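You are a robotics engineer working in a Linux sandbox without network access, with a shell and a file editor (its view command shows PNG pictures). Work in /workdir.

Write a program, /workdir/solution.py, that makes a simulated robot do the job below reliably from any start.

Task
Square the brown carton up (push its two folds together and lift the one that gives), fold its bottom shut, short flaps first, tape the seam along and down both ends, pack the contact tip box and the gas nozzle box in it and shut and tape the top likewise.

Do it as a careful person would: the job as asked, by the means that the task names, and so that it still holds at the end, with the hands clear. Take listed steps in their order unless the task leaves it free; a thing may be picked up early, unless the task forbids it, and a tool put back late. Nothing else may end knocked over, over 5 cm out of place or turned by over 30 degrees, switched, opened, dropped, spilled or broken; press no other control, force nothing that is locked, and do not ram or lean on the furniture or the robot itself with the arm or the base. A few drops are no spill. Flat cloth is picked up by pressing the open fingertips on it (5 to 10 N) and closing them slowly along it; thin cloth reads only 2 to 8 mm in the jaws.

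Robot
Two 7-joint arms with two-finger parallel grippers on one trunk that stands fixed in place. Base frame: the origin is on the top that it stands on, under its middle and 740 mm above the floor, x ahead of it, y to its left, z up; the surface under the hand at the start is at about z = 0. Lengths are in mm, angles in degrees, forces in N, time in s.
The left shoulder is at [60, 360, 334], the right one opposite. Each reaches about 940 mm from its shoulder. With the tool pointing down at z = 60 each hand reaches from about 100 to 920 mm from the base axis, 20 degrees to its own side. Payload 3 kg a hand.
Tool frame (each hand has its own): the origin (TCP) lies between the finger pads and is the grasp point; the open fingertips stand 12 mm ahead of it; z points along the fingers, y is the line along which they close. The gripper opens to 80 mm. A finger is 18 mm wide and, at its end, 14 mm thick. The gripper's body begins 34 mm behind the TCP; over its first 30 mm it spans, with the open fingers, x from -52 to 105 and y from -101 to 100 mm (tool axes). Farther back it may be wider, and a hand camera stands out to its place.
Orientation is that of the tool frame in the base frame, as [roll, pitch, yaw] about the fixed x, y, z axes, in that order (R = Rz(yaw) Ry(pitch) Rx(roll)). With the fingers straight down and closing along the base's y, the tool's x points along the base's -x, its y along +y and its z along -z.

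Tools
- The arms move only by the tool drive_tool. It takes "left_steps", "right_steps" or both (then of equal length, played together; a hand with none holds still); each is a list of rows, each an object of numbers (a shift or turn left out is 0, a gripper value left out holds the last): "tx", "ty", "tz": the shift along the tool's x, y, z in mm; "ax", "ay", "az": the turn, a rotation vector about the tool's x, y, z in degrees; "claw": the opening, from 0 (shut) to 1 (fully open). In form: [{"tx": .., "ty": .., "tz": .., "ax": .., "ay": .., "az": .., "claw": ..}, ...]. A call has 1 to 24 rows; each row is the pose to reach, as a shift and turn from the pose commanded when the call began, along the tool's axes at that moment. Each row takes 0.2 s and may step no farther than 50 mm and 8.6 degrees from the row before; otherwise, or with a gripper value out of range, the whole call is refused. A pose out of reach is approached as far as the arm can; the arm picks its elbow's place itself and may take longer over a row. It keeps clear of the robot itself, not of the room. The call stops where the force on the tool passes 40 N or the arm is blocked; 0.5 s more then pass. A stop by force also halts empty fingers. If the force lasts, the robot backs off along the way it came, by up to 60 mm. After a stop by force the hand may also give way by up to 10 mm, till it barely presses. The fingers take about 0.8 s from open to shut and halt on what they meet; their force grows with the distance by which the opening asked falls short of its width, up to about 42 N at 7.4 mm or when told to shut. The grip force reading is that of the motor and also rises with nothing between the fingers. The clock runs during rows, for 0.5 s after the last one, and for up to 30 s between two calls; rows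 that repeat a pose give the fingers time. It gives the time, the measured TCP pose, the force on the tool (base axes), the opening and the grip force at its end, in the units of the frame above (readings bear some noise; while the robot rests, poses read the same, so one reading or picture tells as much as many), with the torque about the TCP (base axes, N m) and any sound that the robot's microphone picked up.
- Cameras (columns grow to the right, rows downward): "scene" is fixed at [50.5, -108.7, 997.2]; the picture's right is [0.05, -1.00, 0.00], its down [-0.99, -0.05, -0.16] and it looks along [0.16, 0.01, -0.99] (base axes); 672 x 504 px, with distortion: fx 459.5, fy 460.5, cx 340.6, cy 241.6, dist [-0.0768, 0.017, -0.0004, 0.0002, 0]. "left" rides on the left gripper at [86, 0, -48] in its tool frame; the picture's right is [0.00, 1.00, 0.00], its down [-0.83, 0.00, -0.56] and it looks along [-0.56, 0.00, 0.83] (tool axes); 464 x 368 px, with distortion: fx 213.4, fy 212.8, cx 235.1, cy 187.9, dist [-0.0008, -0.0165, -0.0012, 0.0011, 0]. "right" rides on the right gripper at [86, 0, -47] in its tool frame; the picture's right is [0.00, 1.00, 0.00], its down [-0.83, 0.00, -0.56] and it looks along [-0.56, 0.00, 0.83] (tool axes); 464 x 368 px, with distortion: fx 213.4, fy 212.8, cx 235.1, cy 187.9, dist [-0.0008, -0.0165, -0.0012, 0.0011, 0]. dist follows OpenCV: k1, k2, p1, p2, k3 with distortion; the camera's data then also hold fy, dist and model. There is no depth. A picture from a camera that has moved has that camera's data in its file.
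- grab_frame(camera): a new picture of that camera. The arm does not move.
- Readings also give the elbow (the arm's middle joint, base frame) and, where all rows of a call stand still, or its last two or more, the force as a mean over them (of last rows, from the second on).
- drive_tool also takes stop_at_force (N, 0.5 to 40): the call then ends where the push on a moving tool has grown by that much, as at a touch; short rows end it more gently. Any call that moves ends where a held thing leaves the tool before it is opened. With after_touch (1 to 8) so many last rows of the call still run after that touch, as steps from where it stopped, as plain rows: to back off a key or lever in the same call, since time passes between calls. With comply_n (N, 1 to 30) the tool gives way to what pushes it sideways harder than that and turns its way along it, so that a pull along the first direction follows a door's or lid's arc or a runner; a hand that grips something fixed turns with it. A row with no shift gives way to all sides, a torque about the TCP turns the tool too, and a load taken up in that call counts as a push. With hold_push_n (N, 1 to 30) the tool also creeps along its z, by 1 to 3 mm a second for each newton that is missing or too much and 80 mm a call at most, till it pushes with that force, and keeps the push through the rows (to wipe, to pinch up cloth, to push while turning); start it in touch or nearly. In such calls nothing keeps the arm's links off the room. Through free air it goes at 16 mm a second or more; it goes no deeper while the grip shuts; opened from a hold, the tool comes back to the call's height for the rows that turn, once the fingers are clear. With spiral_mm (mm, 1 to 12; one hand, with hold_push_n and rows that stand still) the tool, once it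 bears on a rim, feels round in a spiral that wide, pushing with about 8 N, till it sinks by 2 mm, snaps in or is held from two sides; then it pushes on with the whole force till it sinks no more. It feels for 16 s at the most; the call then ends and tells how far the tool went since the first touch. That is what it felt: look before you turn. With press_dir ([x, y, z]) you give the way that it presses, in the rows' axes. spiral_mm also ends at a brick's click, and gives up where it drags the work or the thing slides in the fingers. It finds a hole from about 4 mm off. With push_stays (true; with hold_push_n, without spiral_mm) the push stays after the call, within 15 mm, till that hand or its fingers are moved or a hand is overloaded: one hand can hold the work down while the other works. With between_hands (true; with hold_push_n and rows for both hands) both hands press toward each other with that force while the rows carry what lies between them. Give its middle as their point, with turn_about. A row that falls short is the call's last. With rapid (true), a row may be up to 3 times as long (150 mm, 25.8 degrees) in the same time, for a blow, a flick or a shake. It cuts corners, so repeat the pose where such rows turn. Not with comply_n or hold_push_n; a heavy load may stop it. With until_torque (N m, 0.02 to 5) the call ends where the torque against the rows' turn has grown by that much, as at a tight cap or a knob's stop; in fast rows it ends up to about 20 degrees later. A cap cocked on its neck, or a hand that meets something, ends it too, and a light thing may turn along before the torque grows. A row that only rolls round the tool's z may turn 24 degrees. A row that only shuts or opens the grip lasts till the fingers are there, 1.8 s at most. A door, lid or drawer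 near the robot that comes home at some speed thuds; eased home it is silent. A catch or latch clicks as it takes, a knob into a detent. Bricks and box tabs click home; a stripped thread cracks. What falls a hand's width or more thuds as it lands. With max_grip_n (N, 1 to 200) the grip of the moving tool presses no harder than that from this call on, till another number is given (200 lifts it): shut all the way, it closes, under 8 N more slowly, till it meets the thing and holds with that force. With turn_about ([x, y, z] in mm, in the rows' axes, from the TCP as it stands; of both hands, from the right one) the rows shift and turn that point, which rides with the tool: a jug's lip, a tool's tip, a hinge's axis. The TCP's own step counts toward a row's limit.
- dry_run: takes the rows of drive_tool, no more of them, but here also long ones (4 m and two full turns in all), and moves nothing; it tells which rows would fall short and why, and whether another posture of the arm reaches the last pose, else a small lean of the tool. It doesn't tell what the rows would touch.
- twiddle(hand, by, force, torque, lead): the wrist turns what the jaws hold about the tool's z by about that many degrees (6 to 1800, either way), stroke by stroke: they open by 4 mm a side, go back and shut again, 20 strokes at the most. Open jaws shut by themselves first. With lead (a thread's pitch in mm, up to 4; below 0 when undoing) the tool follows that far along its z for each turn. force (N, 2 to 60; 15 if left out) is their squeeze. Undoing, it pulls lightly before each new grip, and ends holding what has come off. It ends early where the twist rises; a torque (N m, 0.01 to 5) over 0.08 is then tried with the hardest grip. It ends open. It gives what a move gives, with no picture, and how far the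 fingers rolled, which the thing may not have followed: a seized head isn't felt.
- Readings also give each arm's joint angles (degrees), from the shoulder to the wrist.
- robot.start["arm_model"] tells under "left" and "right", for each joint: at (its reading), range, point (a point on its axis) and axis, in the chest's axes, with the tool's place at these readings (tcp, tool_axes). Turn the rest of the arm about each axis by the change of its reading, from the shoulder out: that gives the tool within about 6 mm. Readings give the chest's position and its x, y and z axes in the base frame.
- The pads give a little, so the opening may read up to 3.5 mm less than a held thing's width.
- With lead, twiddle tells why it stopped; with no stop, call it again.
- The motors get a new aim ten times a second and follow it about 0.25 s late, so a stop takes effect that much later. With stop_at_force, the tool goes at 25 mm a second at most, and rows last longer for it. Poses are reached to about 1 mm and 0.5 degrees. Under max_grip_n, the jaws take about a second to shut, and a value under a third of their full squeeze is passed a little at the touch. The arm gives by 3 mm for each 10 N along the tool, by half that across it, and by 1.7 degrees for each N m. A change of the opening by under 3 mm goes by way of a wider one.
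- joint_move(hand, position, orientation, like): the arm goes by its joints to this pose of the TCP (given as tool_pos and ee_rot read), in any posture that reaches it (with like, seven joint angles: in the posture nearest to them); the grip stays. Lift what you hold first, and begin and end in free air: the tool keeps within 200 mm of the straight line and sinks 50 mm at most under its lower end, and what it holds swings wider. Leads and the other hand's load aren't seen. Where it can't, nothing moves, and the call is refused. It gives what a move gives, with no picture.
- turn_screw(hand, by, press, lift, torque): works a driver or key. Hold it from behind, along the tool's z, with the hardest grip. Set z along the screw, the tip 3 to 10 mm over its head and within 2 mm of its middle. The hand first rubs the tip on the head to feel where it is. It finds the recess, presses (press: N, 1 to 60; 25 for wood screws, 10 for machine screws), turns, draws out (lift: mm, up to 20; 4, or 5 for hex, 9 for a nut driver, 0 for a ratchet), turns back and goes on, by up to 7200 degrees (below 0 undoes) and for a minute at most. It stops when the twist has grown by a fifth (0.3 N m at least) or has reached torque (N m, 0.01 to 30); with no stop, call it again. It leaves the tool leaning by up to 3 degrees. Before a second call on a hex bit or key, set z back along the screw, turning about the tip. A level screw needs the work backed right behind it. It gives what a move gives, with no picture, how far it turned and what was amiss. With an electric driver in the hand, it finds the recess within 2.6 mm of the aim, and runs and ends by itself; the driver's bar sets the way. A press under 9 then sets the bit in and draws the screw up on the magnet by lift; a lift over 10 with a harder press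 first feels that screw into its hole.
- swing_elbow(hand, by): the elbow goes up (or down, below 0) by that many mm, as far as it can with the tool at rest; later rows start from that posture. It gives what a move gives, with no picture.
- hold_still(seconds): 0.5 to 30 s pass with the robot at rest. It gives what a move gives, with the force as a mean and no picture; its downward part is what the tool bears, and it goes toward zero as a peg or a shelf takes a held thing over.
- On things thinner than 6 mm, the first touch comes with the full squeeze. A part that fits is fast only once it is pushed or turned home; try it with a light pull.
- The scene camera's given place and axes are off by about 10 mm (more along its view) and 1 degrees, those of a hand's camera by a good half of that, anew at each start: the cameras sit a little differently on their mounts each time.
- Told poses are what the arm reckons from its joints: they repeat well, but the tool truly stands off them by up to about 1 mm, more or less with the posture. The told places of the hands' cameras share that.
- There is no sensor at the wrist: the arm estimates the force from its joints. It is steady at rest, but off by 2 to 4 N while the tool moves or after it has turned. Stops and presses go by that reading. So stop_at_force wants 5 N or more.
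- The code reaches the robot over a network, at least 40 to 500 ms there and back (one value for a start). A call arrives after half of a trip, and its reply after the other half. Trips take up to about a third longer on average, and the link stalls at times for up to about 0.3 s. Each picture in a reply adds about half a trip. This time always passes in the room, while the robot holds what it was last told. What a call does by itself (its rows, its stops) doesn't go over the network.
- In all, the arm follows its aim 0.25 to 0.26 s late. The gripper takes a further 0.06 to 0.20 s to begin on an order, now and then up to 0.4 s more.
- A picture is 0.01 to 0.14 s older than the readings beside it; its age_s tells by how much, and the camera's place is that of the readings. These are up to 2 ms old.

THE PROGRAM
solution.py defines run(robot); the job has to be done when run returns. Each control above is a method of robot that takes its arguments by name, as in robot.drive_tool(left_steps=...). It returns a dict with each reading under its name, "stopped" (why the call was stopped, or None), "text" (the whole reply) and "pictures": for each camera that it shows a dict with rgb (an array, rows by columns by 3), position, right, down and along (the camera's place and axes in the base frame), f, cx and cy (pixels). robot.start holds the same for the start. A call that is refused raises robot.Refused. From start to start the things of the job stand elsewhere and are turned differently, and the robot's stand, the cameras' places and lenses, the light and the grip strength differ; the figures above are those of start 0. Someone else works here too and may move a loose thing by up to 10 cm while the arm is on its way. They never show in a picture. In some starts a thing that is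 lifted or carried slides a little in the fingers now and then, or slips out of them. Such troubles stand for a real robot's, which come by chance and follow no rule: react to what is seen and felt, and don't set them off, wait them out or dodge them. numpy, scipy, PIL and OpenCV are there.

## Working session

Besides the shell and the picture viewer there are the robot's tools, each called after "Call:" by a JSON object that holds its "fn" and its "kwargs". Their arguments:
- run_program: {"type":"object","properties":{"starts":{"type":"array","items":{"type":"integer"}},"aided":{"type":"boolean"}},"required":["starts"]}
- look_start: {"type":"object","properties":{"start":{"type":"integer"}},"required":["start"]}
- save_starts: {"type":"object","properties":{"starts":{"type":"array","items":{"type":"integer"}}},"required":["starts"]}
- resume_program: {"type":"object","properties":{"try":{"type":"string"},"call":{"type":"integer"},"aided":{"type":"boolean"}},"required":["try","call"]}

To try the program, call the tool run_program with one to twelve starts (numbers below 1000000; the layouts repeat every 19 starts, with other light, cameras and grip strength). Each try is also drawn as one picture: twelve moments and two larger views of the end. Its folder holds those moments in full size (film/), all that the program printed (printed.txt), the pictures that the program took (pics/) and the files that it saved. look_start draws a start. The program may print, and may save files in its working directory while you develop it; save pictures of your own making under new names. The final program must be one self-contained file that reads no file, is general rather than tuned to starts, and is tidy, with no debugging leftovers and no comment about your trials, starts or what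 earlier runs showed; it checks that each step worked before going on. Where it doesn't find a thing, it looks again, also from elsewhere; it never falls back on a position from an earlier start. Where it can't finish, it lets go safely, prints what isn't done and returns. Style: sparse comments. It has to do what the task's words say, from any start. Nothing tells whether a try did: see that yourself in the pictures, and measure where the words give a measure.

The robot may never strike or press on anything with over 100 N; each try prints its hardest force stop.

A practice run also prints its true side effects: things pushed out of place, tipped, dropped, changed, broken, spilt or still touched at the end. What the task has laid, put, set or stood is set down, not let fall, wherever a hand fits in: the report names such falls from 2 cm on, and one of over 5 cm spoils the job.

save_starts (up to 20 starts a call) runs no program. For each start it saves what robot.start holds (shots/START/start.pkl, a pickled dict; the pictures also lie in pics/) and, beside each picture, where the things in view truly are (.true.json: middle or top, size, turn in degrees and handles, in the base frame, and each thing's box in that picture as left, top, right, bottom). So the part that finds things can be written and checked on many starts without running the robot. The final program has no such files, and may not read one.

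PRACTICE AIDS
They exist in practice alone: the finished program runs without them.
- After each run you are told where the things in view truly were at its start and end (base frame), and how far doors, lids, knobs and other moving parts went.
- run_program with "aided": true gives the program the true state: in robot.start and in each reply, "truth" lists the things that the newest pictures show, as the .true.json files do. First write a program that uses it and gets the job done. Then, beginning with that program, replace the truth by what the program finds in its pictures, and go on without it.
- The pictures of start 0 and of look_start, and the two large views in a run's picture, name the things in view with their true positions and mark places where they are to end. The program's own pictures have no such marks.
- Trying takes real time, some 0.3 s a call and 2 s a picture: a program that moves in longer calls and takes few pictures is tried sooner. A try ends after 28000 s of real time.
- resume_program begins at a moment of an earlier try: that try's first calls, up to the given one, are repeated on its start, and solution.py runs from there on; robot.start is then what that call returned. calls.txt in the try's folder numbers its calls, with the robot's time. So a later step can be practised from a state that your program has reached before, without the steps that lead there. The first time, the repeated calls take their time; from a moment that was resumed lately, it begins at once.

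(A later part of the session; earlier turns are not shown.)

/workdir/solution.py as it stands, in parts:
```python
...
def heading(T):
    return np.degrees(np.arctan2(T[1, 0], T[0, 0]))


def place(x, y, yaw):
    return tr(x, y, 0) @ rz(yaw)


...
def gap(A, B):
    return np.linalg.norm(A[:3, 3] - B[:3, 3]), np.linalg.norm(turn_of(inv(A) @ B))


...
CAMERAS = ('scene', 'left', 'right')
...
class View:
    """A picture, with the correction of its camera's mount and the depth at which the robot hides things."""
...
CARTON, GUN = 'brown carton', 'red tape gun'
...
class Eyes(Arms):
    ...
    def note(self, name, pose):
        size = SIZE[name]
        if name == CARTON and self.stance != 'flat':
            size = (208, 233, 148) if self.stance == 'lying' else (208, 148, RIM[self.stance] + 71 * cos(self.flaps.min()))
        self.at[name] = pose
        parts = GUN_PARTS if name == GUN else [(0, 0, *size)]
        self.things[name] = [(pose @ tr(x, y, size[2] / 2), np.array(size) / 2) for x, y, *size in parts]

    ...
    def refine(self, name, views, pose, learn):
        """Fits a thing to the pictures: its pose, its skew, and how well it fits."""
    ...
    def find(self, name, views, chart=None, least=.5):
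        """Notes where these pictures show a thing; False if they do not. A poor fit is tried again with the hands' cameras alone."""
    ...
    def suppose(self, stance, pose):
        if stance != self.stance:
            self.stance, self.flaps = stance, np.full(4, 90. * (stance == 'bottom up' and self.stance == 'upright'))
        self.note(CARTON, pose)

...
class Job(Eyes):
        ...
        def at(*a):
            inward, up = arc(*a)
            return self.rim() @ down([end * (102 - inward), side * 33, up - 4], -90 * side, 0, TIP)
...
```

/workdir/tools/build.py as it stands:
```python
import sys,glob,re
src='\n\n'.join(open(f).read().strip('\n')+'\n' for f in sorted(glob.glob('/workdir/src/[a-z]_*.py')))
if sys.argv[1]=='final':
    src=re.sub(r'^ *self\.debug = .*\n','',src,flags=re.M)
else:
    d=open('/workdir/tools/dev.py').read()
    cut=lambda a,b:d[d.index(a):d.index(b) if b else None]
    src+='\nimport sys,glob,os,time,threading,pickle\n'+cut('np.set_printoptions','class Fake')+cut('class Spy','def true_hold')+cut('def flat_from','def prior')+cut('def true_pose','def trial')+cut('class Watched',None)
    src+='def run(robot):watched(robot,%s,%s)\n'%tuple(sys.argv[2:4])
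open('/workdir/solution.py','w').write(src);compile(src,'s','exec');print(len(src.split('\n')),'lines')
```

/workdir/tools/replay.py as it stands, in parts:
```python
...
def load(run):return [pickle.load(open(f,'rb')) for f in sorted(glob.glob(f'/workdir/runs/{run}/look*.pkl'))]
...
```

Call:
{"fn": "run_program", "kwargs": {"starts": [2004,2010], "aided": true}}

```text
start 2004: the program did not end by itself; ended at 194 s after 105 calls; force stops 0; side effects: carton right is still touched; carton left is still touched; picture: runs/055_start2004/film.png
truly, at the start (base frame, mm): brown carton middle [265.0, 150.0, 2.0], turned 90.0 degrees; contact tip box middle [382.0, -134.0, 14.0], turned -36.0 degrees; brown carton inside top [305.0, 150.0, 74.0], turned 90.0 degrees; gas nozzle box middle [102.0, -154.0, 18.0], turned -19.0 degrees; brown carton back bottom flap middle [346.0, 290.0, 11.0], turned to 0.0 degrees (shut 90.0, open 0.0); brown carton right bottom flap middle [343.0, 320.0, 4.0], turned to -0.0 degrees (shut 90.0, open 0.0); brown carton back wall middle [265.0, 290.0, 11.0], turned to 178.0 degrees (shut 90.0, open 0.0); brown carton front bottom flap middle [346.0, 150.0, 2.0], turned to 0.0 degrees (shut 90.0, open 0.0); brown carton left bottom flap middle [342.0, 120.0, 8.0], turned to 0.0 degrees (shut 90.0, open 0.0); red tape gun middle [246.0, 475.0, 29.0], turned 180.0 degrees; brown carton back top flap middle [184.0, 290.0, 11.0], turned to 0.0 degrees (shut 90.0, open 0.0); brown carton left wall middle [265.0, 120.0, 8.0], turned to 2.0 degrees (shut 90.0, open 0.0)
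truly, at the end (base frame, mm): brown carton middle [302.0, 1.0, 7.0], turned 93.0 degrees; contact tip box middle [395.0, -480.0, 14.0], turned 180.0 degrees; gas nozzle box middle [102.0, -154.0, 18.0], turned -19.0 degrees; brown carton left wall middle [306.0, -79.0, 81.0], turned to 74.9 degrees (shut 90.0, open 0.0); brown carton right wall middle [296.0, 124.0, 70.0], turned to 74.9 degrees (shut 90.0, open 0.0); brown carton left top flap middle [229.0, -83.0, 81.0], turned to 0.0 degrees (shut 90.0, open 0.0); brown carton left bottom flap middle [383.0, -75.0, 81.0], turned to 0.0 degrees (shut 90.0, open 0.0); brown carton back wall middle [300.0, 44.0, 144.0], turned to 105.1 degrees (shut 90.0, open 0.0); brown carton right top flap middle [218.0, 120.0, 70.0], turned to -0.0 degrees (shut 90.0, open 0.0); brown carton right bottom flap middle [373.0, 128.0, 70.0], turned to -0.0 degrees (shut 90.0, open 0.0); brown carton back top flap middle [219.0, 40.0, 144.0], turned to 0.0 degrees (shut 90.0, open 0.0); brown carton back bottom flap middle [381.0, 49.0, 144.0], turned to 0.0 degrees (shut 90.0, open 0.0); brown carton front top flap middle [221.0, -3.0, 7.0], turned to 0.1 degrees (shut 90.0, open 0.0); brown carton front bottom flap middle [383.0, 6.0, 7.0], turned to 0.1 degrees (shut 90.0, open 0.0); red tape gun middle [246.0, 475.0, 29.0], turned 180.0 degrees; torch neck stand middle [105.0, -80.0, -274.0], turned 90.0 degrees
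truly, parts that move: brown carton back bottom flap turns from 90 (shut) to 0 (open) degrees: 0 at the start, 0 to 0 on the way, 0 at the end; brown carton right bottom flap turns from 90 (shut) to 0 (open) degrees: -0 at the start, -0 to -0 on the way, -0 at the end; brown carton back wall turns from 90 (shut) to 0 (open) degrees: 178 at the start, 105.1 to 178 on the way, 105.1 at the end; brown carton front bottom flap turns from 90 (shut) to 0 (open) degrees: 0 at the start, 0 to 0.1 on the way, 0.1 at the end; brown carton left bottom flap turns from 90 (shut) to 0 (open) degrees: 0 at the start, 0 to 0 on the way, 0 at the end; brown carton back top flap turns from 90 (shut) to 0 (open) degrees: 0 at the start, 0 to 0 on the way, 0 at the end; brown carton left wall turns from 90 (shut) to 0 (open) degrees: 2 at the start, 2 to 74.9 on the way, 74.9 at the end; brown carton front top flap turns from 90 (shut) to 0 (open) degrees: 0 at the start, 0 to 0.1 on the way, 0.1 at the end

start 2010: the program did not end by itself; ended at 179 s after 114 calls; force stops 3, the hardest at 40 N; side effects: carton right is still touched; carton back is still touched; carton left is still touched; picture: runs/055_start2010/film.png
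truly, at the start (base frame, mm): contact tip box middle [378.0, -6.0, 14.0], turned -32.0 degrees; brown carton inside top [274.0, 189.0, 74.0], turned 117.0 degrees; gas nozzle box middle [153.0, -47.0, 18.0], turned 148.0 degrees; red tape gun middle [235.0, 488.0, 29.0], turned 178.0 degrees; brown carton back bottom flap middle [248.0, 333.0, 11.0], turned to 0.0 degrees (shut 90.0, open 0.0)
truly, at the end (base frame, mm): contact tip box middle [370.0, -480.0, 14.0], turned -180.0 degrees; brown carton inside top [339.0, 51.0, 75.0], turned 90.0 degrees; gas nozzle box middle [118.0, -121.0, 18.0], turned 91.0 degrees; brown carton left wall middle [299.0, -99.0, 56.0], turned to 133.8 degrees (shut 90.0, open 0.0); brown carton right wall middle [299.0, 103.0, 56.0], turned to 133.8 degrees (shut 90.0, open 0.0); brown carton left top flap middle [221.0, -99.0, 56.0], turned to 0.0 degrees (shut 90.0, open 0.0); brown carton back wall middle [299.0, -46.0, 108.0], turned to 46.2 degrees (shut 90.0, open 0.0); brown carton left bottom flap middle [376.0, -99.0, 56.0], turned to 0.1 degrees (shut 90.0, open 0.0); brown carton right top flap middle [222.0, 104.0, 56.0], turned to -0.0 degrees (shut 90.0, open 0.0); brown carton right bottom flap middle [377.0, 103.0, 56.0], turned to -0.0 degrees (shut 90.0, open 0.0); brown carton back top flap middle [217.0, -46.0, 108.0], turned to 0.0 degrees (shut 90.0, open 0.0); brown carton back bottom flap middle [380.0, -46.0, 108.0], turned to 0.0 degrees (shut 90.0, open 0.0); brown carton front bottom flap middle [380.0, 50.0, 3.0], turned to 0.3 degrees (shut 90.0, open 0.0); red tape gun middle [235.0, 488.0, 29.0], turned 178.0 degrees
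truly, parts that move: brown carton back bottom flap turns from 90 (shut) to 0 (open) degrees: 0 at the start, 0 to 0 on the way, 0 at the end; brown carton left bottom flap turns from 90 (shut) to 0 (open) degrees: 0 at the start, 0 to 0.1 on the way, 0.1 at the end; brown carton front bottom flap turns from 90 (shut) to 0 (open) degrees: 0 at the start, 0 to 0.3 on the way, 0.3 at the end; brown carton left wall turns from 90 (shut) to 0 (open) degrees: 2 at the start, 2 to 133.8 on the way, 133.8 at the end; brown carton back wall turns from 90 (shut) to 0 (open) degrees: 178 at the start, 46.2 to 178 on the way, 46.2 at the end; brown carton left top flap turns from 90 (shut) to 0 (open) degrees: 0 at the start, 0 to 0 on the way, 0 at the end; brown carton front top flap turns from 90 (shut) to 0 (open) degrees: 0 at the start, 0 to 0.1 on the way, 0.1 at the end; brown carton back top flap turns from 90 (shut) to 0 (open) degrees: 0 at the start, 0 to 0 on the way, 0 at the end
```

```bash
cd /workdir; python3 tools/build.py final; for s in 2004 2010; do echo == $s; sed -n '/square the carton/,$p' runs/055_start$s/log.txt | cut -c1-170 | head -75; done; cat src/c_vision.py
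```

```text
1644 lines
== 2004
===== square the carton 93 02:48:27
 > drag_script ['right', 30, 0, 90] 13 r[ 14  63  75 101 -65  72 -74] m26 c39 0.1s
95 r p[ 395 -480   80] lag[-0.1  0.1 -0.7] 0.1d F[ 1  1 -1] w80 q[-109  -34  104  157   70   35  -67] 
   see#5 brown c flat rs 0.77 0.53 [264.4 223.3] 90.9 err [-1.6  3.3] 0.9 [0. 0. 0. 0.] skew -0
105 r p[264 252  41] lag[-0.2  0.   0.7] 0.2d F[ 1  1 -5] w80 q[ 20  69  62  99 -70  60 -73] 
107 r p[264 252  24] lag[-0.2  0.1  1.5] 0.1d F[ 2  1 -2] w80 q[ 21  70  60  98 -71  59 -72] 
108 r p[264 252  24] lag[-0.2  0.1  3. ] 0.1d F[2 0 1] w80 q[ 21  70  60  98 -71  59 -72] 
115 r p[292   5  24] lag[-0.7  0.7  2.7] 0.2d F[1 4 2] w80 q[-17  54  62 140 -83  46 -78] 
117 r p[292   4 141] lag[-0.7 -0.1  0.5] 0.2d F[ 2  1 -3] w80 q[-34  47  86 145 -64  54 -88] 
118 r p[293   5 140] lag[ 0.3  0.6 -0.1] 0.2d F[ 1  1 -3] w80 q[-33  47  86 145 -64  54 -88] 
122 l p[533 402 400] lag[-0.2  0.1  0. ] 0.2d F[0 0 1] w80 q[ -5 -15   0 125   0  70  -5] 
   see#6 brown c flat slr 0.72 0.68 [289.5   4.3] 104.3 err [-2.8  1.9] 1.3 [0. 0. 0. 0.] skew 0
 > square_script [] -15 l[-161  -11 -148  149  162  -30 -188] m-14 c62 r[ -37  -26   82  165   61   33 -116] m6 c63 0.8s
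 > drag_script ['right', 30, 0, 90] 14 r[-29  66  91 140 -74  72 -86] m28 c87 0.2s
133 r p[ 407 -216  230] lag[-0.3 -0.1  0.1] 0.2d F[ 1  2 -4] w80 q[-86  70 106 151 -58  74 -56] 
   see#7 brown c flat rs 0.76 0.50 LOST err [-2.8  1.9] 1.3 [0. 0. 0. 0.] skew 0
139 r p[282  34  40] lag[ 0.   0.2 -0.1] 0.1d F[ 1  1 -3] w80 q[-21  69  72 137 -88  62 -82] 
141 r p[282  34  24] lag[-0.2  0.2  1.4] 0.1d F[ 1  0 -1] w80 q[-19  70  69 136 -90  61 -81] 
142 r p[282  34  24] lag[-0.2  0.2  2.9] 0.1d F[ 1 -1  5] w80 q[-19  70  69 136 -90  61 -81] 
144 r p[291   6  24] lag[-1.1  1.8  3. ] 0.1d F[2 6 4] w79 q[-24  69  69 140 -91  60 -77] 
146 r p[292   5 141] lag[0.1 0.3 0.5] 0.1d F[ 2  1 -4] w80 q[-34  64  88 144 -75  68 -83] 
147 r p[292   5 140] lag[0.1 0.1 0.1] 0.1d F[ 1  1 -4] w80 q[-34  64  88 144 -75  68 -83] 
150 l p[533 401 400] lag[ 0.  -0.1 -0.3] 0.1d F[0 0 1] w80 q[ -5 -15   0 125   0  70  -5] 
   see#8 brown c flat slr 0.78 0.70 [296.8 -23. ] 100.0 err [-1.7  2. ] 1.0 [0. 0. 0. 0.] skew 0 2
 > square_script [] 6 l[-17 -43  83 169  61  47 -74] m5 c41 r[  58   14  -39  143 -154  -28   76] m5 c67 0.3s
 > square_script [] 6 l[-17 -43  83 169  61  47 -74] m5 c41 r[  58   14  -39  143 -154  -28   76] m5 c67 1.7s
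158 l p[407 166 230] lag[ 0.2  0.2 -0.1] 0.1d F[-3 -2 -3] w60 q[ 69 -23 -45 153  -8  44 -87] 
158 r p[ 407 -215  230] lag[-0.   0.2  0.2] 0.2d F[ 1  2 -4] w60 q[-86  70 106 151 -59  73 -56] 
   see#9 brown c flat lr 0.73 0.76 [295.1 -27.8] 98.2 err [-3.5 -2.8] -0.8 [0. 0. 0. 0.] skew -0 2
177 l p[263 168  35] lag[ 0.3  0.3 -0.4] 0.3d F[-2 -1  0] w60 q[-42 -41 114 163  80  37 -85] 
177 r p[ 331 -215   28] lag[ 0.2  0.2 -0.2] 0.2d F[ 2  2 -3] w60 q[  36   25  -20  144 -136  -16   54] 
178 l p[263 166  20] lag[-0.7 -0.2 -0.2] 0.3d F[-1  0 -1] w60 q[-46 -43 119 161  84  37 -87] 
178 r p[ 331 -215   15] lag[ 0.  -0.2  0. ] 0.3d F[ 1  1 -3] w60 q[  31   27  -16  144 -134  -14   52] 
180 l p[266 151  20] lag[-0.2  1.1 -0.4] 0.3d F[-1  4 -1] w60 q[-46 -44 119 159  82  38 -85] 
180 r p[ 329 -201   14] lag[ 0.9 -0.8 -0.1] 0.2d F[ 2 -4 -3] w60 q[  35   28  -17  143 -132  -15   53] 
182 l p[267 151  20] lag[-1.  10.  -0.3] 1.0d F[-7 28  3] w60 q[-46 -44 119 159  80  38 -84] 
182 r p[ 329 -200   14] lag[ 2.1 -9.2 -0.1] 0.7d F[  6 -27   1] w60 q[  38   28  -19  143 -133  -15   55] 
183 l p[267 151  29] lag[-1.1 10.  -0.7] 1.0d F[-7 27 -1] w60 q[-44 -43 116 160  78  38 -83] 
183 r p[ 329 -199   14] lag[ 2.6 -9.1 -0.3] 0.8d F[  6 -29   1] w60 q[  38   28  -19  142 -133  -15   55] 
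184 l p[268 151  44] lag[-0.5  7.9 -0.3] 0.9d F[-4 21 -1] w60 q[-41 -42 111 161  74  39 -81] 
184 r p[ 329 -198   14] lag[ 2.8 -8.1 -0.3] 0.8d F[  6 -23   1] w60 q[  39   28  -20  142 -132  -15   55] 
186 l p[270 151  63] lag[-0.4  5.5  0.4] 0.7d F[-5 16  2] w60 q[-36 -40 104 163  70  40 -79] 
186 r p[ 328 -193   14] lag[ 2.1 -6.  -0.7] 0.7d F[  6 -18  -4] w60 q[  39   28  -19  142 -132  -15   56] 
188 l p[273 152  86] lag[-0.3  4.2  0.9] 0.3d F[-4 11  2] w60 q[-30 -40  96 164  65  42 -77] 
188 r p[ 325 -184   15] lag[ 1.4 -4.3 -0.6] 0.6d F[  5 -14  -5] w60 q[  34   27  -15  143 -130  -14   54] 
190 l p[280 152 115] lag[-0.   2.3  1.7] 0.5d F[-3  9  6] w60 q[-24 -43  86 164  59  48 -77] 
190 r p[ 320 -164   16] lag[ 0.7 -3.1 -0.4] 0.5d F[  3 -10  -4] w60 q[  17   27    2  145 -125  -11   47] 
191 l p[288 152 138] lag[0.6 1.3 2.1] 0.1d F[-2  5  4] w60 q[-21 -45  80 164  55  51 -78] 
191 r p[ 314 -137   17] lag[ 1.2 -1.9 -0.2] 0.5d F[ 2 -7 -5] w60 q[  -8   32   25  145 -128   -4   47] 
WATCHDOG
== 2010
===== square the carton 103 02:49:01
 > drag_script ['right', -80, -40, 90] 13 r[ -2  68  83 115 -72  73 -98] m22 c46 5.4s
117 r p[ 533 -401  400] lag[-0.6  0.2 -0.2] 0.2d F[1 2 0] w80 q[ -5 -15   0 125   0  70  -5] 
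   see#7 brown c flat rs 0.78 0.78 [206.1 235.8] 117.0 err [-1.4  2.2] -0.0 [0. 0. 0. 0.] skew 0
124 r p[277 182  40] lag[-0.2 -0.  -0.1] 0.3d F[-1  1  0] w80 q[  4  72  68 113 -80  61 -96] 
126 r p[277 182  23] lag[-0.2  0.2  0.2] 0.3d F[-1  0  0] w80 q[  5  73  66 112 -82  60 -96] 
126 r p[277 182  23] lag[-0.2  0.4  2.8] 0.1d F[ 0 -3  6] w80 q[  5  73  66 112 -82  60 -96] 
134 r p[348 -96  22] lag[-0.9  2.   2.5] 0.3d F[-2  2  6] w80 q[-41  57  65 147 -91  47 -91] 
135 r p[349 -99 139] lag[-0.3 -0.7 -0.1] 0.3d F[0 0 1] w80 q[ -59   52   90  153  -70   55 -101] 
136 r p[349 -99 139] lag[-0.3 -0.4 -0.3] 0.3d F[0 0 1] w80 q[ -58   52   90  153  -70   55 -101] 
139 l p[533 402 400] lag[-0.2  0.2 -0.1] 0.3d F[ 0 -1  0] w80 q[ -5 -15   0 125   0  70  -5] 
   see#8 brown c flat slr 0.90 0.90 [291.6  -9.7] 101.9 err [-2.7  2.1] 0.9 [0. 0. 0. 0.] skew 0 2
 > square_script [] 4 l[-14 -47  82 171  64  51 -74] m3 c27 r[ -35  -27   79  167   63   34 -116] m6 c52 0.4s
 > square_script [] 4 l[-14 -47  82 171  64  51 -74] m3 c27 r[ -35  -27   79  167   63   34 -116] m6 c52 1.5s
145 l p[407 165 230] lag[-0.1 -0.1  0.3] 0.1d F[-6 -3  1] w60 q[ 69 -23 -45 153  -8  44 -87] 
145 r p[ 407 -216  230] lag[ 0.1 -0.1 -0. ] 0.1d F[-1  0  1] w60 q[-94  50 110 153 -44  59 -67] 
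   see#9 brown c flat lr 0.77 0.67 [289.7 -13.1] 100.2 err [-4.7 -1.4] -0.8 [0. 0. 0. 0.] skew -0 2
155 l p[252 180  35] lag[0.1 0.4 0.2] 0.2d F[-2 -2  2] w60 q[-44 -35 115 166  78  32 -83] 
155 r p[ 332 -201   28] lag[ 0.6  0.3 -0.1] 0.3d F[-2  2  0] w60 q[ -83  -26  131  159   86   21 -136] 
156 l p[252 178  20] lag[ 0.3  0.  -0.2] 0.2d F[-4 -3  1] w60 q[-48 -38 121 164  84  32 -86] 
156 r p[ 332 -200   15] lag[-0.   0.2  0. ] 0.2d F[-2  0  1] w60 q[ -86  -29  135  157   91   22 -139] 
158 l p[256 163  20] lag[-0.1  1.3 -0.5] 0.3d F[-5  1  0] w60 q[-48 -39 121 162  81  33 -84] 
158 r p[ 328 -187   14] lag[-0.  -1.4 -0.3] 0.4d F[ 1 -4  0] w60 q[ -84  -29  135  156   90   22 -136] 
159 l p[256 163  20] lag[-1.2  9.5 -0.5] 0.9d F[-9 23  4] w60 q[-48 -39 121 161  80  33 -83] 
159 r p[ 329 -187   14] lag[  2.  -10.7  -0.1] 1.4d F[  6 -26   2] w60 q[ -83  -29  135  157   89   21 -134] 
160 l p[256 162  29] lag[-1.7  8.8 -0.8] 0.9d F[-8 23  2] w60 q[-46 -38 118 162  77  33 -81] 
160 r p[ 328 -187   14] lag[  1.9 -11.   -0.4] 1.4d F[  5 -27   1] w60 q[ -83  -29  135  156   89   21 -134] 
161 l p[257 162  44] lag[-1.6  6.7 -0.5] 0.7d F[-8 18  3] w60 q[-41 -36 112 164  73  34 -78] 
161 r p[ 328 -185   14] lag[ 1.8 -9.6 -0.5] 1.2d F[  4 -22   0] w60 q[ -83  -29  135  156   89   21 -134] 
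162 l p[260 163  63] lag[-0.7  5.7  0.3] 0.8d F[-7 14  3] w60 q[-35 -34 103 166  67  35 -76] 
162 r p[ 326 -180   15] lag[ 0.8 -6.9 -0.4] 1.0d F[  1 -18   0] w60 q[ -83  -29  135  156   89   22 -132] 
164 l p[264 162  85] lag[-0.7  4.1  0.1] 0.3d F[-6  9  5] w60 q[-27 -35  94 167  62  38 -74] 
164 r p[ 325 -172   15] lag[ 1.1 -5.1 -0.5] 0.7d F[  2 -12  -2] w60 q[ -83  -28  136  156   92   22 -134] 
166 l p[274 161 115] lag[-0.2  2.4  1.3] 0.3d F[-5  8  7] w60 q[-20 -40  83 167  57  45 -74] 
166 r p[ 320 -154   17] lag[ 0.7 -3.9 -0.2] 0.6d F[  2 -12  -1] w60 q[ -85  -27  137  155   97   24 -138] 
167 l p[284 159 137] lag[0.1 1.3 1.4] 0.0d F[-5  3  8] w60 q[-18 -42  77 166  53  48 -76] 
167 r p[ 314 -131   17] lag[ 0.9 -2.8 -0.7] 0.4d F[ 0 -7 -2] w60 q[ -85  -26  137  155  106   29 -143] 
169 l p[290 157 149] lag[0.  1.2 1.6] 0.2d F[-6  1  5] w60 q[-18 -44  75 165  51  50 -78] 
169 r p[ 308 -110   19] lag[ 0.4 -2.8 -0. ] 0.6d F[ 0 -5 -1] w60 q[ -87  -25  138  154  114   33 -148] 
170 l p[295 153 155] lag[0.1 0.2 1.7] 0.1d F[-4  0  7] w60 q[-18 -43  74 164  50  51 -80] 
170 r p[301 -86  22] lag[ 0.9 -3.1  0. ] 0.3d F[-2 -7  0] w60 q[ -87  -24  138  155  122   41 -154] 
172 l p[298 138 155] lag[0.7 1.  1.7] 0.3d F[-3  1  4] w60 q[-19 -42  76 162  49  50 -79] 
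172 r p[297 -73  26] lag[ 0.  -1.5 -0.3] 0.7d F[-2 -6 -2] w60 q[ -89  -24  139  156  127   46 -158] 
173 l p[297 122 152] lag[0.3 0.3 2.6] 0.1d F[-3 -1  8] w60 q[-21 -41  78 160  49  50 -77] 
173 r p[297 -87  29] lag[-0.2  0.1  0.1] 0.1d F[ 0  0 -1] w60 q[ -89  -22  137  157  125   45 -158] 
175 r p[ 297 -153  105] lag[ 0.2 -0.2  0.2] 0.3d F[-1  2 -1] w60 q[ -85   10  130  168   86   10 -132] 
178 l p[297  65 125] lag[-0.3  0.1  0.4] 0.2d F[-4 -2  1] w60 q[-31 -38  93 152  50  47 -72] 
WATCHDOG
# ---------------------------------------------------------------- seeing

CAMERAS = ('scene', 'left', 'right')
CELL = 4


def ramp(x, low, high):
    return np.clip((x - low) / (high - low), 0, 1)


def colours(rgb):
    """How much each pixel looks like each material, with the bench as the white balance."""
    red, green, blue = np.moveaxis(100 * np.log(cv2.GaussianBlur(rgb, (0, 0), .9) + 6), 2, 0)
    warm, tint = (red - blue) / 2, green - (red + blue) / 2
    bench = np.array([-2.5, 12])
    for _ in range(4):
        near = (np.abs(warm - bench[0]) < 9) & (tint > .6 * bench[1]) & (tint < 26)
        if near.mean() < .04:
            break
        bench = np.median(warm[near][::5]), np.clip(np.median(tint[near][::5]), 8, 18)
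    warm -= bench[0] + 2.5
    plain = ramp(np.abs(warm + 2), 15, 9)
    kinds = {'bench': plain * ramp(tint, .35 * bench[1], .7 * bench[1]) * ramp(tint, 36, 28),
             'card': ramp(warm, 10, 17) * ramp(tint, -16, -8) * ramp(tint, 38, 28),
             'red': ramp(-tint - .4 * warm, -1, 4) * ramp(warm, 6, 12), 'warmth': warm,
             'yellow': ramp(tint - .45 * warm, -1, 4) * ramp(warm, 14, 24), 'blue': ramp(warm, -20, -34)}
    kinds['card'] *= 1 - kinds['yellow'] * ramp(tint, 12, 18)
    white = ramp(warm, 22, 14) * (1 - kinds['bench']) * ramp(green, 425, 460)
    kinds.update(flat=kinds['card'] * ramp(warm, 48, 38), roll=np.minimum(kinds['card'] + kinds['red'], 1),
                 paper=1 - kinds['bench'], ground=np.maximum(kinds['bench'], kinds['card'] * ramp(warm, 48, 38)))
    kinds.update({k + ' box': np.minimum(kinds[k] + white, 1) for k in ('blue', 'yellow')})
    return {k: v.astype(np.float32) for k, v in kinds.items()}


def sample(image, u, mode=cv2.INTER_LINEAR):
    grid = u.astype(np.float32).reshape(-1, u.shape[-2], 2)
    values = cv2.remap(image, grid, None, mode, borderMode=cv2.BORDER_REPLICATE)
    return values.reshape(u.shape[:-1] + image.shape[2:])


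class View:
    """A picture, with the correction of its camera's mount and the depth at which the robot hides things."""

    def __init__(self, camera, picture, mount, centres, radii):
        self.camera, self.picture, self.mount = camera, picture, mount
        self.told = np.eye(4)
        self.told[:3] = np.transpose([picture[k] for k in ('right', 'down', 'along', 'position')])
        rgb = np.asarray(picture['rgb'], np.float32)
        self.rgb, self.kinds, self.size = cv2.GaussianBlur(rgb, (0, 0), .7), colours(rgb), np.array(rgb.shape[1::-1])
        self.focus = np.array([picture['f'], picture.get('fy', picture['f'])])
        self.middle = np.array([picture['cx'], picture['cy']])
        self.lens = np.array(picture.get('dist', np.zeros(5)), float)
        grid = np.stack(np.meshgrid(*[np.arange(0., n + 6, 6) for n in self.size]), -1)
        rays = np.dstack([(grid - self.middle) / self.focus, np.ones(grid.shape[:2])])
        C = carry(inv(self.pose()), centres)
        along = rays / np.linalg.norm(rays, axis=2, keepdims=True) @ C.T
        far = (C * C).sum(1)
        hit = (far - along ** 2 < radii ** 2) & (along > 0) & (far > (radii + 15) ** 2)
        self.depth = np.where(hit, along, 1e4).min(2).astype(np.float32)

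    def pose(self):
        return self.told @ tr(self.mount[:3]) @ rot(self.mount[3:])

    def pixels(self, C):
        x, y = np.moveaxis(C[..., :2] / np.maximum(C[..., 2:], 1), -1, 0)
        (k1, k2, p1, p2, k3), (fx, fy), (cx, cy) = self.lens.tolist(), self.focus.tolist(), self.middle.tolist()
        r = np.minimum(x * x + y * y, 2.5)
        g = 1 + r * (k1 + r * (k2 + r * k3))
        return np.stack([cx + fx * (x * g + 2 * p1 * x * y + p2 * (r + 2 * x * x)),
                         cy + fy * (y * g + 2 * p2 * x * y + p1 * (r + 2 * y * y))], -1).clip(-999, 9999)

    def project(self, points):
        """Pixels of these points, how far they are, and which of them are in plain view."""
        back = inv(self.pose()).astype(points.dtype)
        C = points @ back[:3, :3].T + back[:3, 3]
        u, far = self.pixels(C), np.sqrt(np.einsum('...i,...i', C, C))
        inside = (C[..., 2] > 10) & (np.minimum(u[..., 0], u[..., 1]) > 2) & (u[..., 0] < self.size[0] - 3) & (u[..., 1] < self.size[1] - 3)
        return u, far, inside & (sample(self.depth, u / 6, cv2.INTER_NEAREST) > far)


def rectangle(length, width, x=0, y=0):
    return np.array([(1, 1), (-1, 1), (-1, -1), (1, -1)]) * (length / 2, width / 2) + (x, y)


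def disc(radius, x=0, y=0, n=32):
    return np.c_[cos(np.arange(n) * 360 / n), sin(np.arange(n) * 360 / n)] * radius + (x, y)


class Prism:
    """A convex upright part of a thing, with points along its edges and the two faces that meet at each."""

    def __init__(self, kind, plan, low, high, step=7):
        self.kind, self.plan, self.low, self.high = kind, plan, low, high
        sides = np.roll(plan, -1, 0) - plan
        out = np.c_[sides[:, 1], -sides[:, 0], 0 * sides[:, 0]] / np.linalg.norm(sides, axis=1)[:, None]
        self.normals = np.vstack([out, (0, 0, -1), (0, 0, 1)])
        self.offsets = np.r_[(out[:, :2] * plan).sum(1), -low, high]
        rows = []
        for i, (a, b) in enumerate(zip(plan, plan + sides)):
            for A, B, other in (((*a, low), (*b, low), -2), ((*a, high), (*b, high), -1), ((*a, low), (*a, high), (i - 1) % len(plan))):
                d = np.subtract(B, A)
                n = int(round(np.linalg.norm(d) / step))
                rows += [(A + d * (k + .5) / n, d / np.linalg.norm(d), out[i], self.normals[other]) for k in range(n)]
        self.points, self.tangents, self.first, self.second = np.reshape(rows, (-1, 4, 3)).transpose(1, 0, 2)

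    def entry(self, eye, rays):
        """How far each ray goes before it enters the part."""
        slope = rays @ self.normals.T
        t = (self.offsets - self.normals @ eye) / np.where(np.abs(slope) < 1e-9, 1e-9, slope)
        near, far = np.where(slope < 0, t, -1e9).max(1), np.where(slope < 0, 1e9, t).min(1)
        return np.where((near < far) & (far > 0), near, np.inf)


def contour(view, parts, T):
    """The points of a thing's outline that this view shows: each with its way along, its way out and its part."""
    eye, found = carry(inv(T), view.pose()[:3, 3]), []
    for k, part in enumerate(parts):
        to_eye = eye - part.points
        a, b = (part.first * to_eye).sum(1, keepdims=True), (part.second * to_eye).sum(1, keepdims=True)
        keep = (a * b < 0)[:, 0]
        out = (part.first * np.abs(b) + part.second * np.abs(a))[keep]
        out /= np.linalg.norm(out, axis=1, keepdims=True)
        far = np.linalg.norm(to_eye[keep], axis=1, keepdims=True)
        rays = out * 2.5 / view.focus[0] - to_eye[keep] / far
        clear = np.ones(len(rays), bool)
        for other in parts:
            if other is not part:
                clear &= other.entry(eye, rays) > (1e8 if other.kind == part.kind else far[:, 0] - 6)
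        found.append(np.c_[part.points[keep], part.tangents[keep], out, np.full(len(out), k)][clear])
    found = np.vstack(found)
    return found[view.project(carry(T, found[:, :3]))[2]] if len(found) else found


def measure(view, parts, T, points, reach):
    """For outline points: the picture's normal, the way to the best edge along it, and that edge's strength."""
    u, along, out = (view.project(carry(T, points[:, :3] + d))[0] for d in (0, points[:, 3:6], points[:, 6:9]))
    normal = (along - u)[:, ::-1] * (1, -1)
    normal /= np.linalg.norm(normal, axis=1, keepdims=True) * np.sign((normal * (out - u)).sum(1, keepdims=True)) + 1e-9
    steps = np.arange(-int(reach) - 4, int(reach) + 5.)
    line = u[:, None] + steps[:, None] * normal[:, None]
    fits = np.zeros((len(u), len(steps) - 6))
    for k in np.unique(points[:, 9]).astype(int):
        kind, mine = parts[k].kind, points[:, 9] == k
        inner = sample(view.kinds[kind], line[mine])
        outer = sample(view.kinds['ground'], line[mine]) if 'box' in kind else 1 - inner
        fits[mine] = np.maximum(inner[:, :-6], inner[:, 1:-5]) * np.maximum(outer[:, 6:], outer[:, 5:-1])
    rgb = sample(view.rgb, line)
    change = rgb[:, 4:-2] - rgb[:, 2:-4]
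    change = np.linalg.norm(change - .6 * change.mean(2, keepdims=True), axis=2)
    worth = (np.sqrt(change) * fits * np.exp(-(steps[3:-3] / reach) ** 2))[:, 1:-1]
    worth *= (change[:, 1:-1] >= change[:, 2:]) & (change[:, 1:-1] > change[:, :-2])
    i, best = np.arange(len(u)), worth.argmax(1) + 1
    a, b, c = (change[i, best + d] for d in (-1, 0, 1))
    offset = steps[3 + best] + np.clip((c - a) / (2 * (2 * b - a - c) + 1e-6), -.5, .5)
    return normal, offset, ramp(fits[i, best], .2, .6) * (worth.max(1) > 0)


def fit(views, parts, frame, spread, knowledge=None, reaches=(12, 9, 6, 4, 3, 3)):
    """Moves a thing, whose pose is frame(values), till its outline lies on the pictures' edges.

    With knowledge (the information matrix of the mounts) it corrects the mounts too. It returns the values, the share
    and number of outline points that found an edge, and the mounts' change with their new information matrix."""
    n, m = len(spread), 6 * len(CAMERAS)
    size = n + m + len(views)
    prior = np.diag(np.r_[1 / np.square(spread), np.full(m, 1e6), np.full(len(views), 2)])
    if knowledge is not None:
        prior[n:n + m, n:n + m] = knowledge
    x, before = np.zeros(size), [v.mount for v in views]
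    for reach in reaches:
        H, g, met, count = prior.copy(), -prior @ x, np.zeros(len(parts)), np.zeros(len(parts))
        T = frame(x[:n])
        moved = np.array([frame(x[:n] + d) for d in np.eye(n) * .1])
        for k, view in enumerate(views):
            at = n + 6 * CAMERAS.index(view.camera)
            view.mount = before[k] + x[at:at + 6]
            points = contour(view, parts, T)
            if len(points) < 4:
                continue
            normal, offset, strength = measure(view, parts, T, points, reach)
            offset -= x[n + m + k]
            back = inv(view.pose())
            C = carry(back @ T, points[:, :3])
            shifted = [carry(back @ M, points[:, :3]) for M in moved] + [C - d * .1 for d in np.eye(3)]
            shifted += [C - np.cross(d, C) * np.radians(.1) for d in np.eye(3)]
            J = np.zeros((len(C), size))
            J[:, np.r_[:n, at:at + 6]] = ((view.pixels(np.array(shifted)) - view.pixels(C)) * normal).sum(2).T * 10
            J[:, n + m + k] = 1
            weight = strength / (1 + (offset / (reach / 2.5)) ** 2) ** 2
            sharp = min(1, np.linalg.norm(view.focus) / np.median(C[:, 2]))
            weight *= sharp * min(1, 100 / len(C))
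            H, g = H + (J.T * weight) @ J, g + J.T @ (weight * offset)
            np.add.at(met, points[:, 9].astype(int), sharp * strength * (np.abs(offset) < 1.8))
            np.add.at(count, points[:, 9].astype(int), sharp)
        x += np.linalg.solve(H, g)
    for view, mount in zip(views, before):
        view.mount = mount
    share = np.mean([a / (b + 3) for a, b, part in zip(met, count, parts) if len(part.points)])
    return x[:n], share, count.sum(), x[n:n + m], inv(inv(H)[n:n + m, n:n + m])


class Chart:
    """The pictures laid on the bench as seen from above."""

    def __init__(self, views, low, high):
        self.views = views
        self.cells = np.stack(np.meshgrid(*map(np.arange, low, high, (CELL, CELL)), indexing='ij'), -1).astype(np.float32)

    def layer(self, z):
        return np.dstack([self.cells, np.full(self.cells.shape[:2], z, np.float32)])

    def evidence(self, kind, low, high, unseen=0):
        """From -1 to 1: whether that material fills the column between these heights."""
        total, weights = .02 * unseen, .02
        for view in self.views:
            u, far, seen = view.project(self.layer(low))
            top, _, top_seen = (u, far, seen) if high == low else view.project(self.layer(high))
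            share = np.minimum(np.where(seen, sample(view.kinds[kind], u), 1), np.where(top_seen, sample(view.kinds[kind], top), 1))
            weight = (seen | top_seen) * np.minimum(view.focus[0] / far, 1) ** 2
            total, weights = total + weight * (2 * share - 1), weights + weight
        return (total / weights).astype(np.float32)

    def match(self, terms, yaws, bonus=0):
        """The best pose for terms of (evidence, plan, weight of the plan's surround), and its score."""
        best = (-9, None)
        for yaw in yaws:
            score = bonus
            for evidence, plan, surround in terms:
                corners = plan @ rz(yaw)[:2, :2].T / CELL
                r = int(np.abs(corners).max()) + 5
                inner = cv2.fillConvexPoly(np.zeros((2 * r + 1,) * 2, np.uint8), ((corners[:, ::-1] + r) * 16).astype(np.int32), 1, 8, 4)
                ring = cv2.dilate(inner, np.ones((7, 7), np.uint8)) - inner
                kernel = inner / inner.sum() - surround * ring / ring.sum()
                score = score + cv2.filter2D(evidence, -1, kernel, borderType=cv2.BORDER_CONSTANT) / (1 + surround) / len(terms)
            i = np.unravel_index(score.argmax(), score.shape)
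            if score[i] > best[0]:
                best = (score[i], place(*self.cells[i], yaw))
        return best[::-1]
```

```bash
cd /workdir && cat > exp/ly.py <<'E'
import sys,json,pickle,glob,numpy as np
sys.path.insert(0,'/workdir')
from PIL import Image
import solution as S
from solution import *
np.set_printoptions(precision=1,suppress=True)
def pic(run,n):
    p=json.load(open(f'runs/{run}/pics/{n}.json'));p['rgb']=np.array(Image.open(f'runs/{run}/pics/{n}.png').convert('RGB'));return p
class R:
    class Refused(Exception):pass
for s,sets in ((2004,[('123_scene','124_left','125_right'),('131_scene',),('140_scene','141_left','142_right'),('150_scene',),('159_scene','160_left','161_right'),('270_scene','271_left','272_right')]),(2010,[('162_scene','163_left','164_right'),('169_scene',),('176_scene','177_left','178_right'),('184_scene',),('190_scene','191_left','192_right'),('198_scene',)])):
    L=pickle.load(open(f'runs/055_start{s}/look009.pkl','rb'))
    r=R();r.start=L['now'];j=Job(r);j.mounts=L['mounts'];j.knowledge=L['knowledge'];j.at=L['at'];j.suppose('lying',place(297,45,90))
    for names in sets:
        V=[View(n.split('_')[1],pic(f'054_start{s}',n),j.mounts[CAMERAS.index(n.split('_')[1])],np.array([[0,0,-5000.]]),np.array([1.])) for n in names]
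        b=j.at[CARTON];ok=j.find(CARTON,V);T=j.at[CARTON]
        print(s,names[0],len(names),ok,T[:2,3],round(heading(T),1),'skew %.1f'%j.skew,'share %.2f'%j.refine(CARTON,V,T,False)[2],np.array(gap(b,T)))
        if len(names)==1:j.note(CARTON,b)
ims=[]
for s,ns in ((2004,('123_scene','124_left','125_right','131_scene','150_scene','159_scene')),(2010,('162_scene','163_left','164_right','169_scene','184_scene','190_scene'))):
    ims+= [Image.open(f'runs/054_start{s}/pics/{n}.png').resize((504,378)) for n in ns]
M=Image.new('RGB',(504*3,378*4))
for i,m in enumerate(ims):M.paste(m,(i%3*504,i//3*378))
M.save('m.png')
E
time python3 exp/ly.py
```

```text
2004 123_scene 3 True [298.2  34.9] 90.6 skew 8.2 share 0.56 [10.2  0.6]
2004 131_scene 1 True [312. -31.] 91.2 skew -0.2 share 0.76 [67.3  0.6]
2004 140_scene 3 True [298.5  36.1] 90.3 skew 8.9 share 0.59 [1.3 0.2]
2004 150_scene 1 True [311.4 -30.5] 91.0 skew -0.2 share 0.76 [67.8  0.7]
2004 159_scene 3 True [298.7  36.2] 90.3 skew 9.0 share 0.58 [0.1 0. ]
2004 270_scene 3 False [298.7  36.2] 90.3 skew 9.0 share 0.46 [0. 0.]
2010 162_scene 3 True [297.2  38.3] 90.2 skew 9.5 share 0.72 [6.7 0.2]
2010 169_scene 1 True [297.   52.5] 90.2 skew 0.0 share 0.79 [14.2  0.1]
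2010 176_scene 3 True [297.2  38.9] 90.3 skew 9.8 share 0.77 [0.6 0. ]
2010 184_scene 1 True [297.1  52.5] 90.2 skew 0.0 share 0.79 [13.6  0.1]
2010 190_scene 3 True [297.2  39. ] 90.3 skew 9.9 share 0.77 [0.1 0. ]
2010 198_scene 1 True [297.1  52.6] 90.2 skew 0.0 share 0.78 [13.7  0.1]
real	0m8.513s
user	0m7.227s
sys	0m0.284s
```

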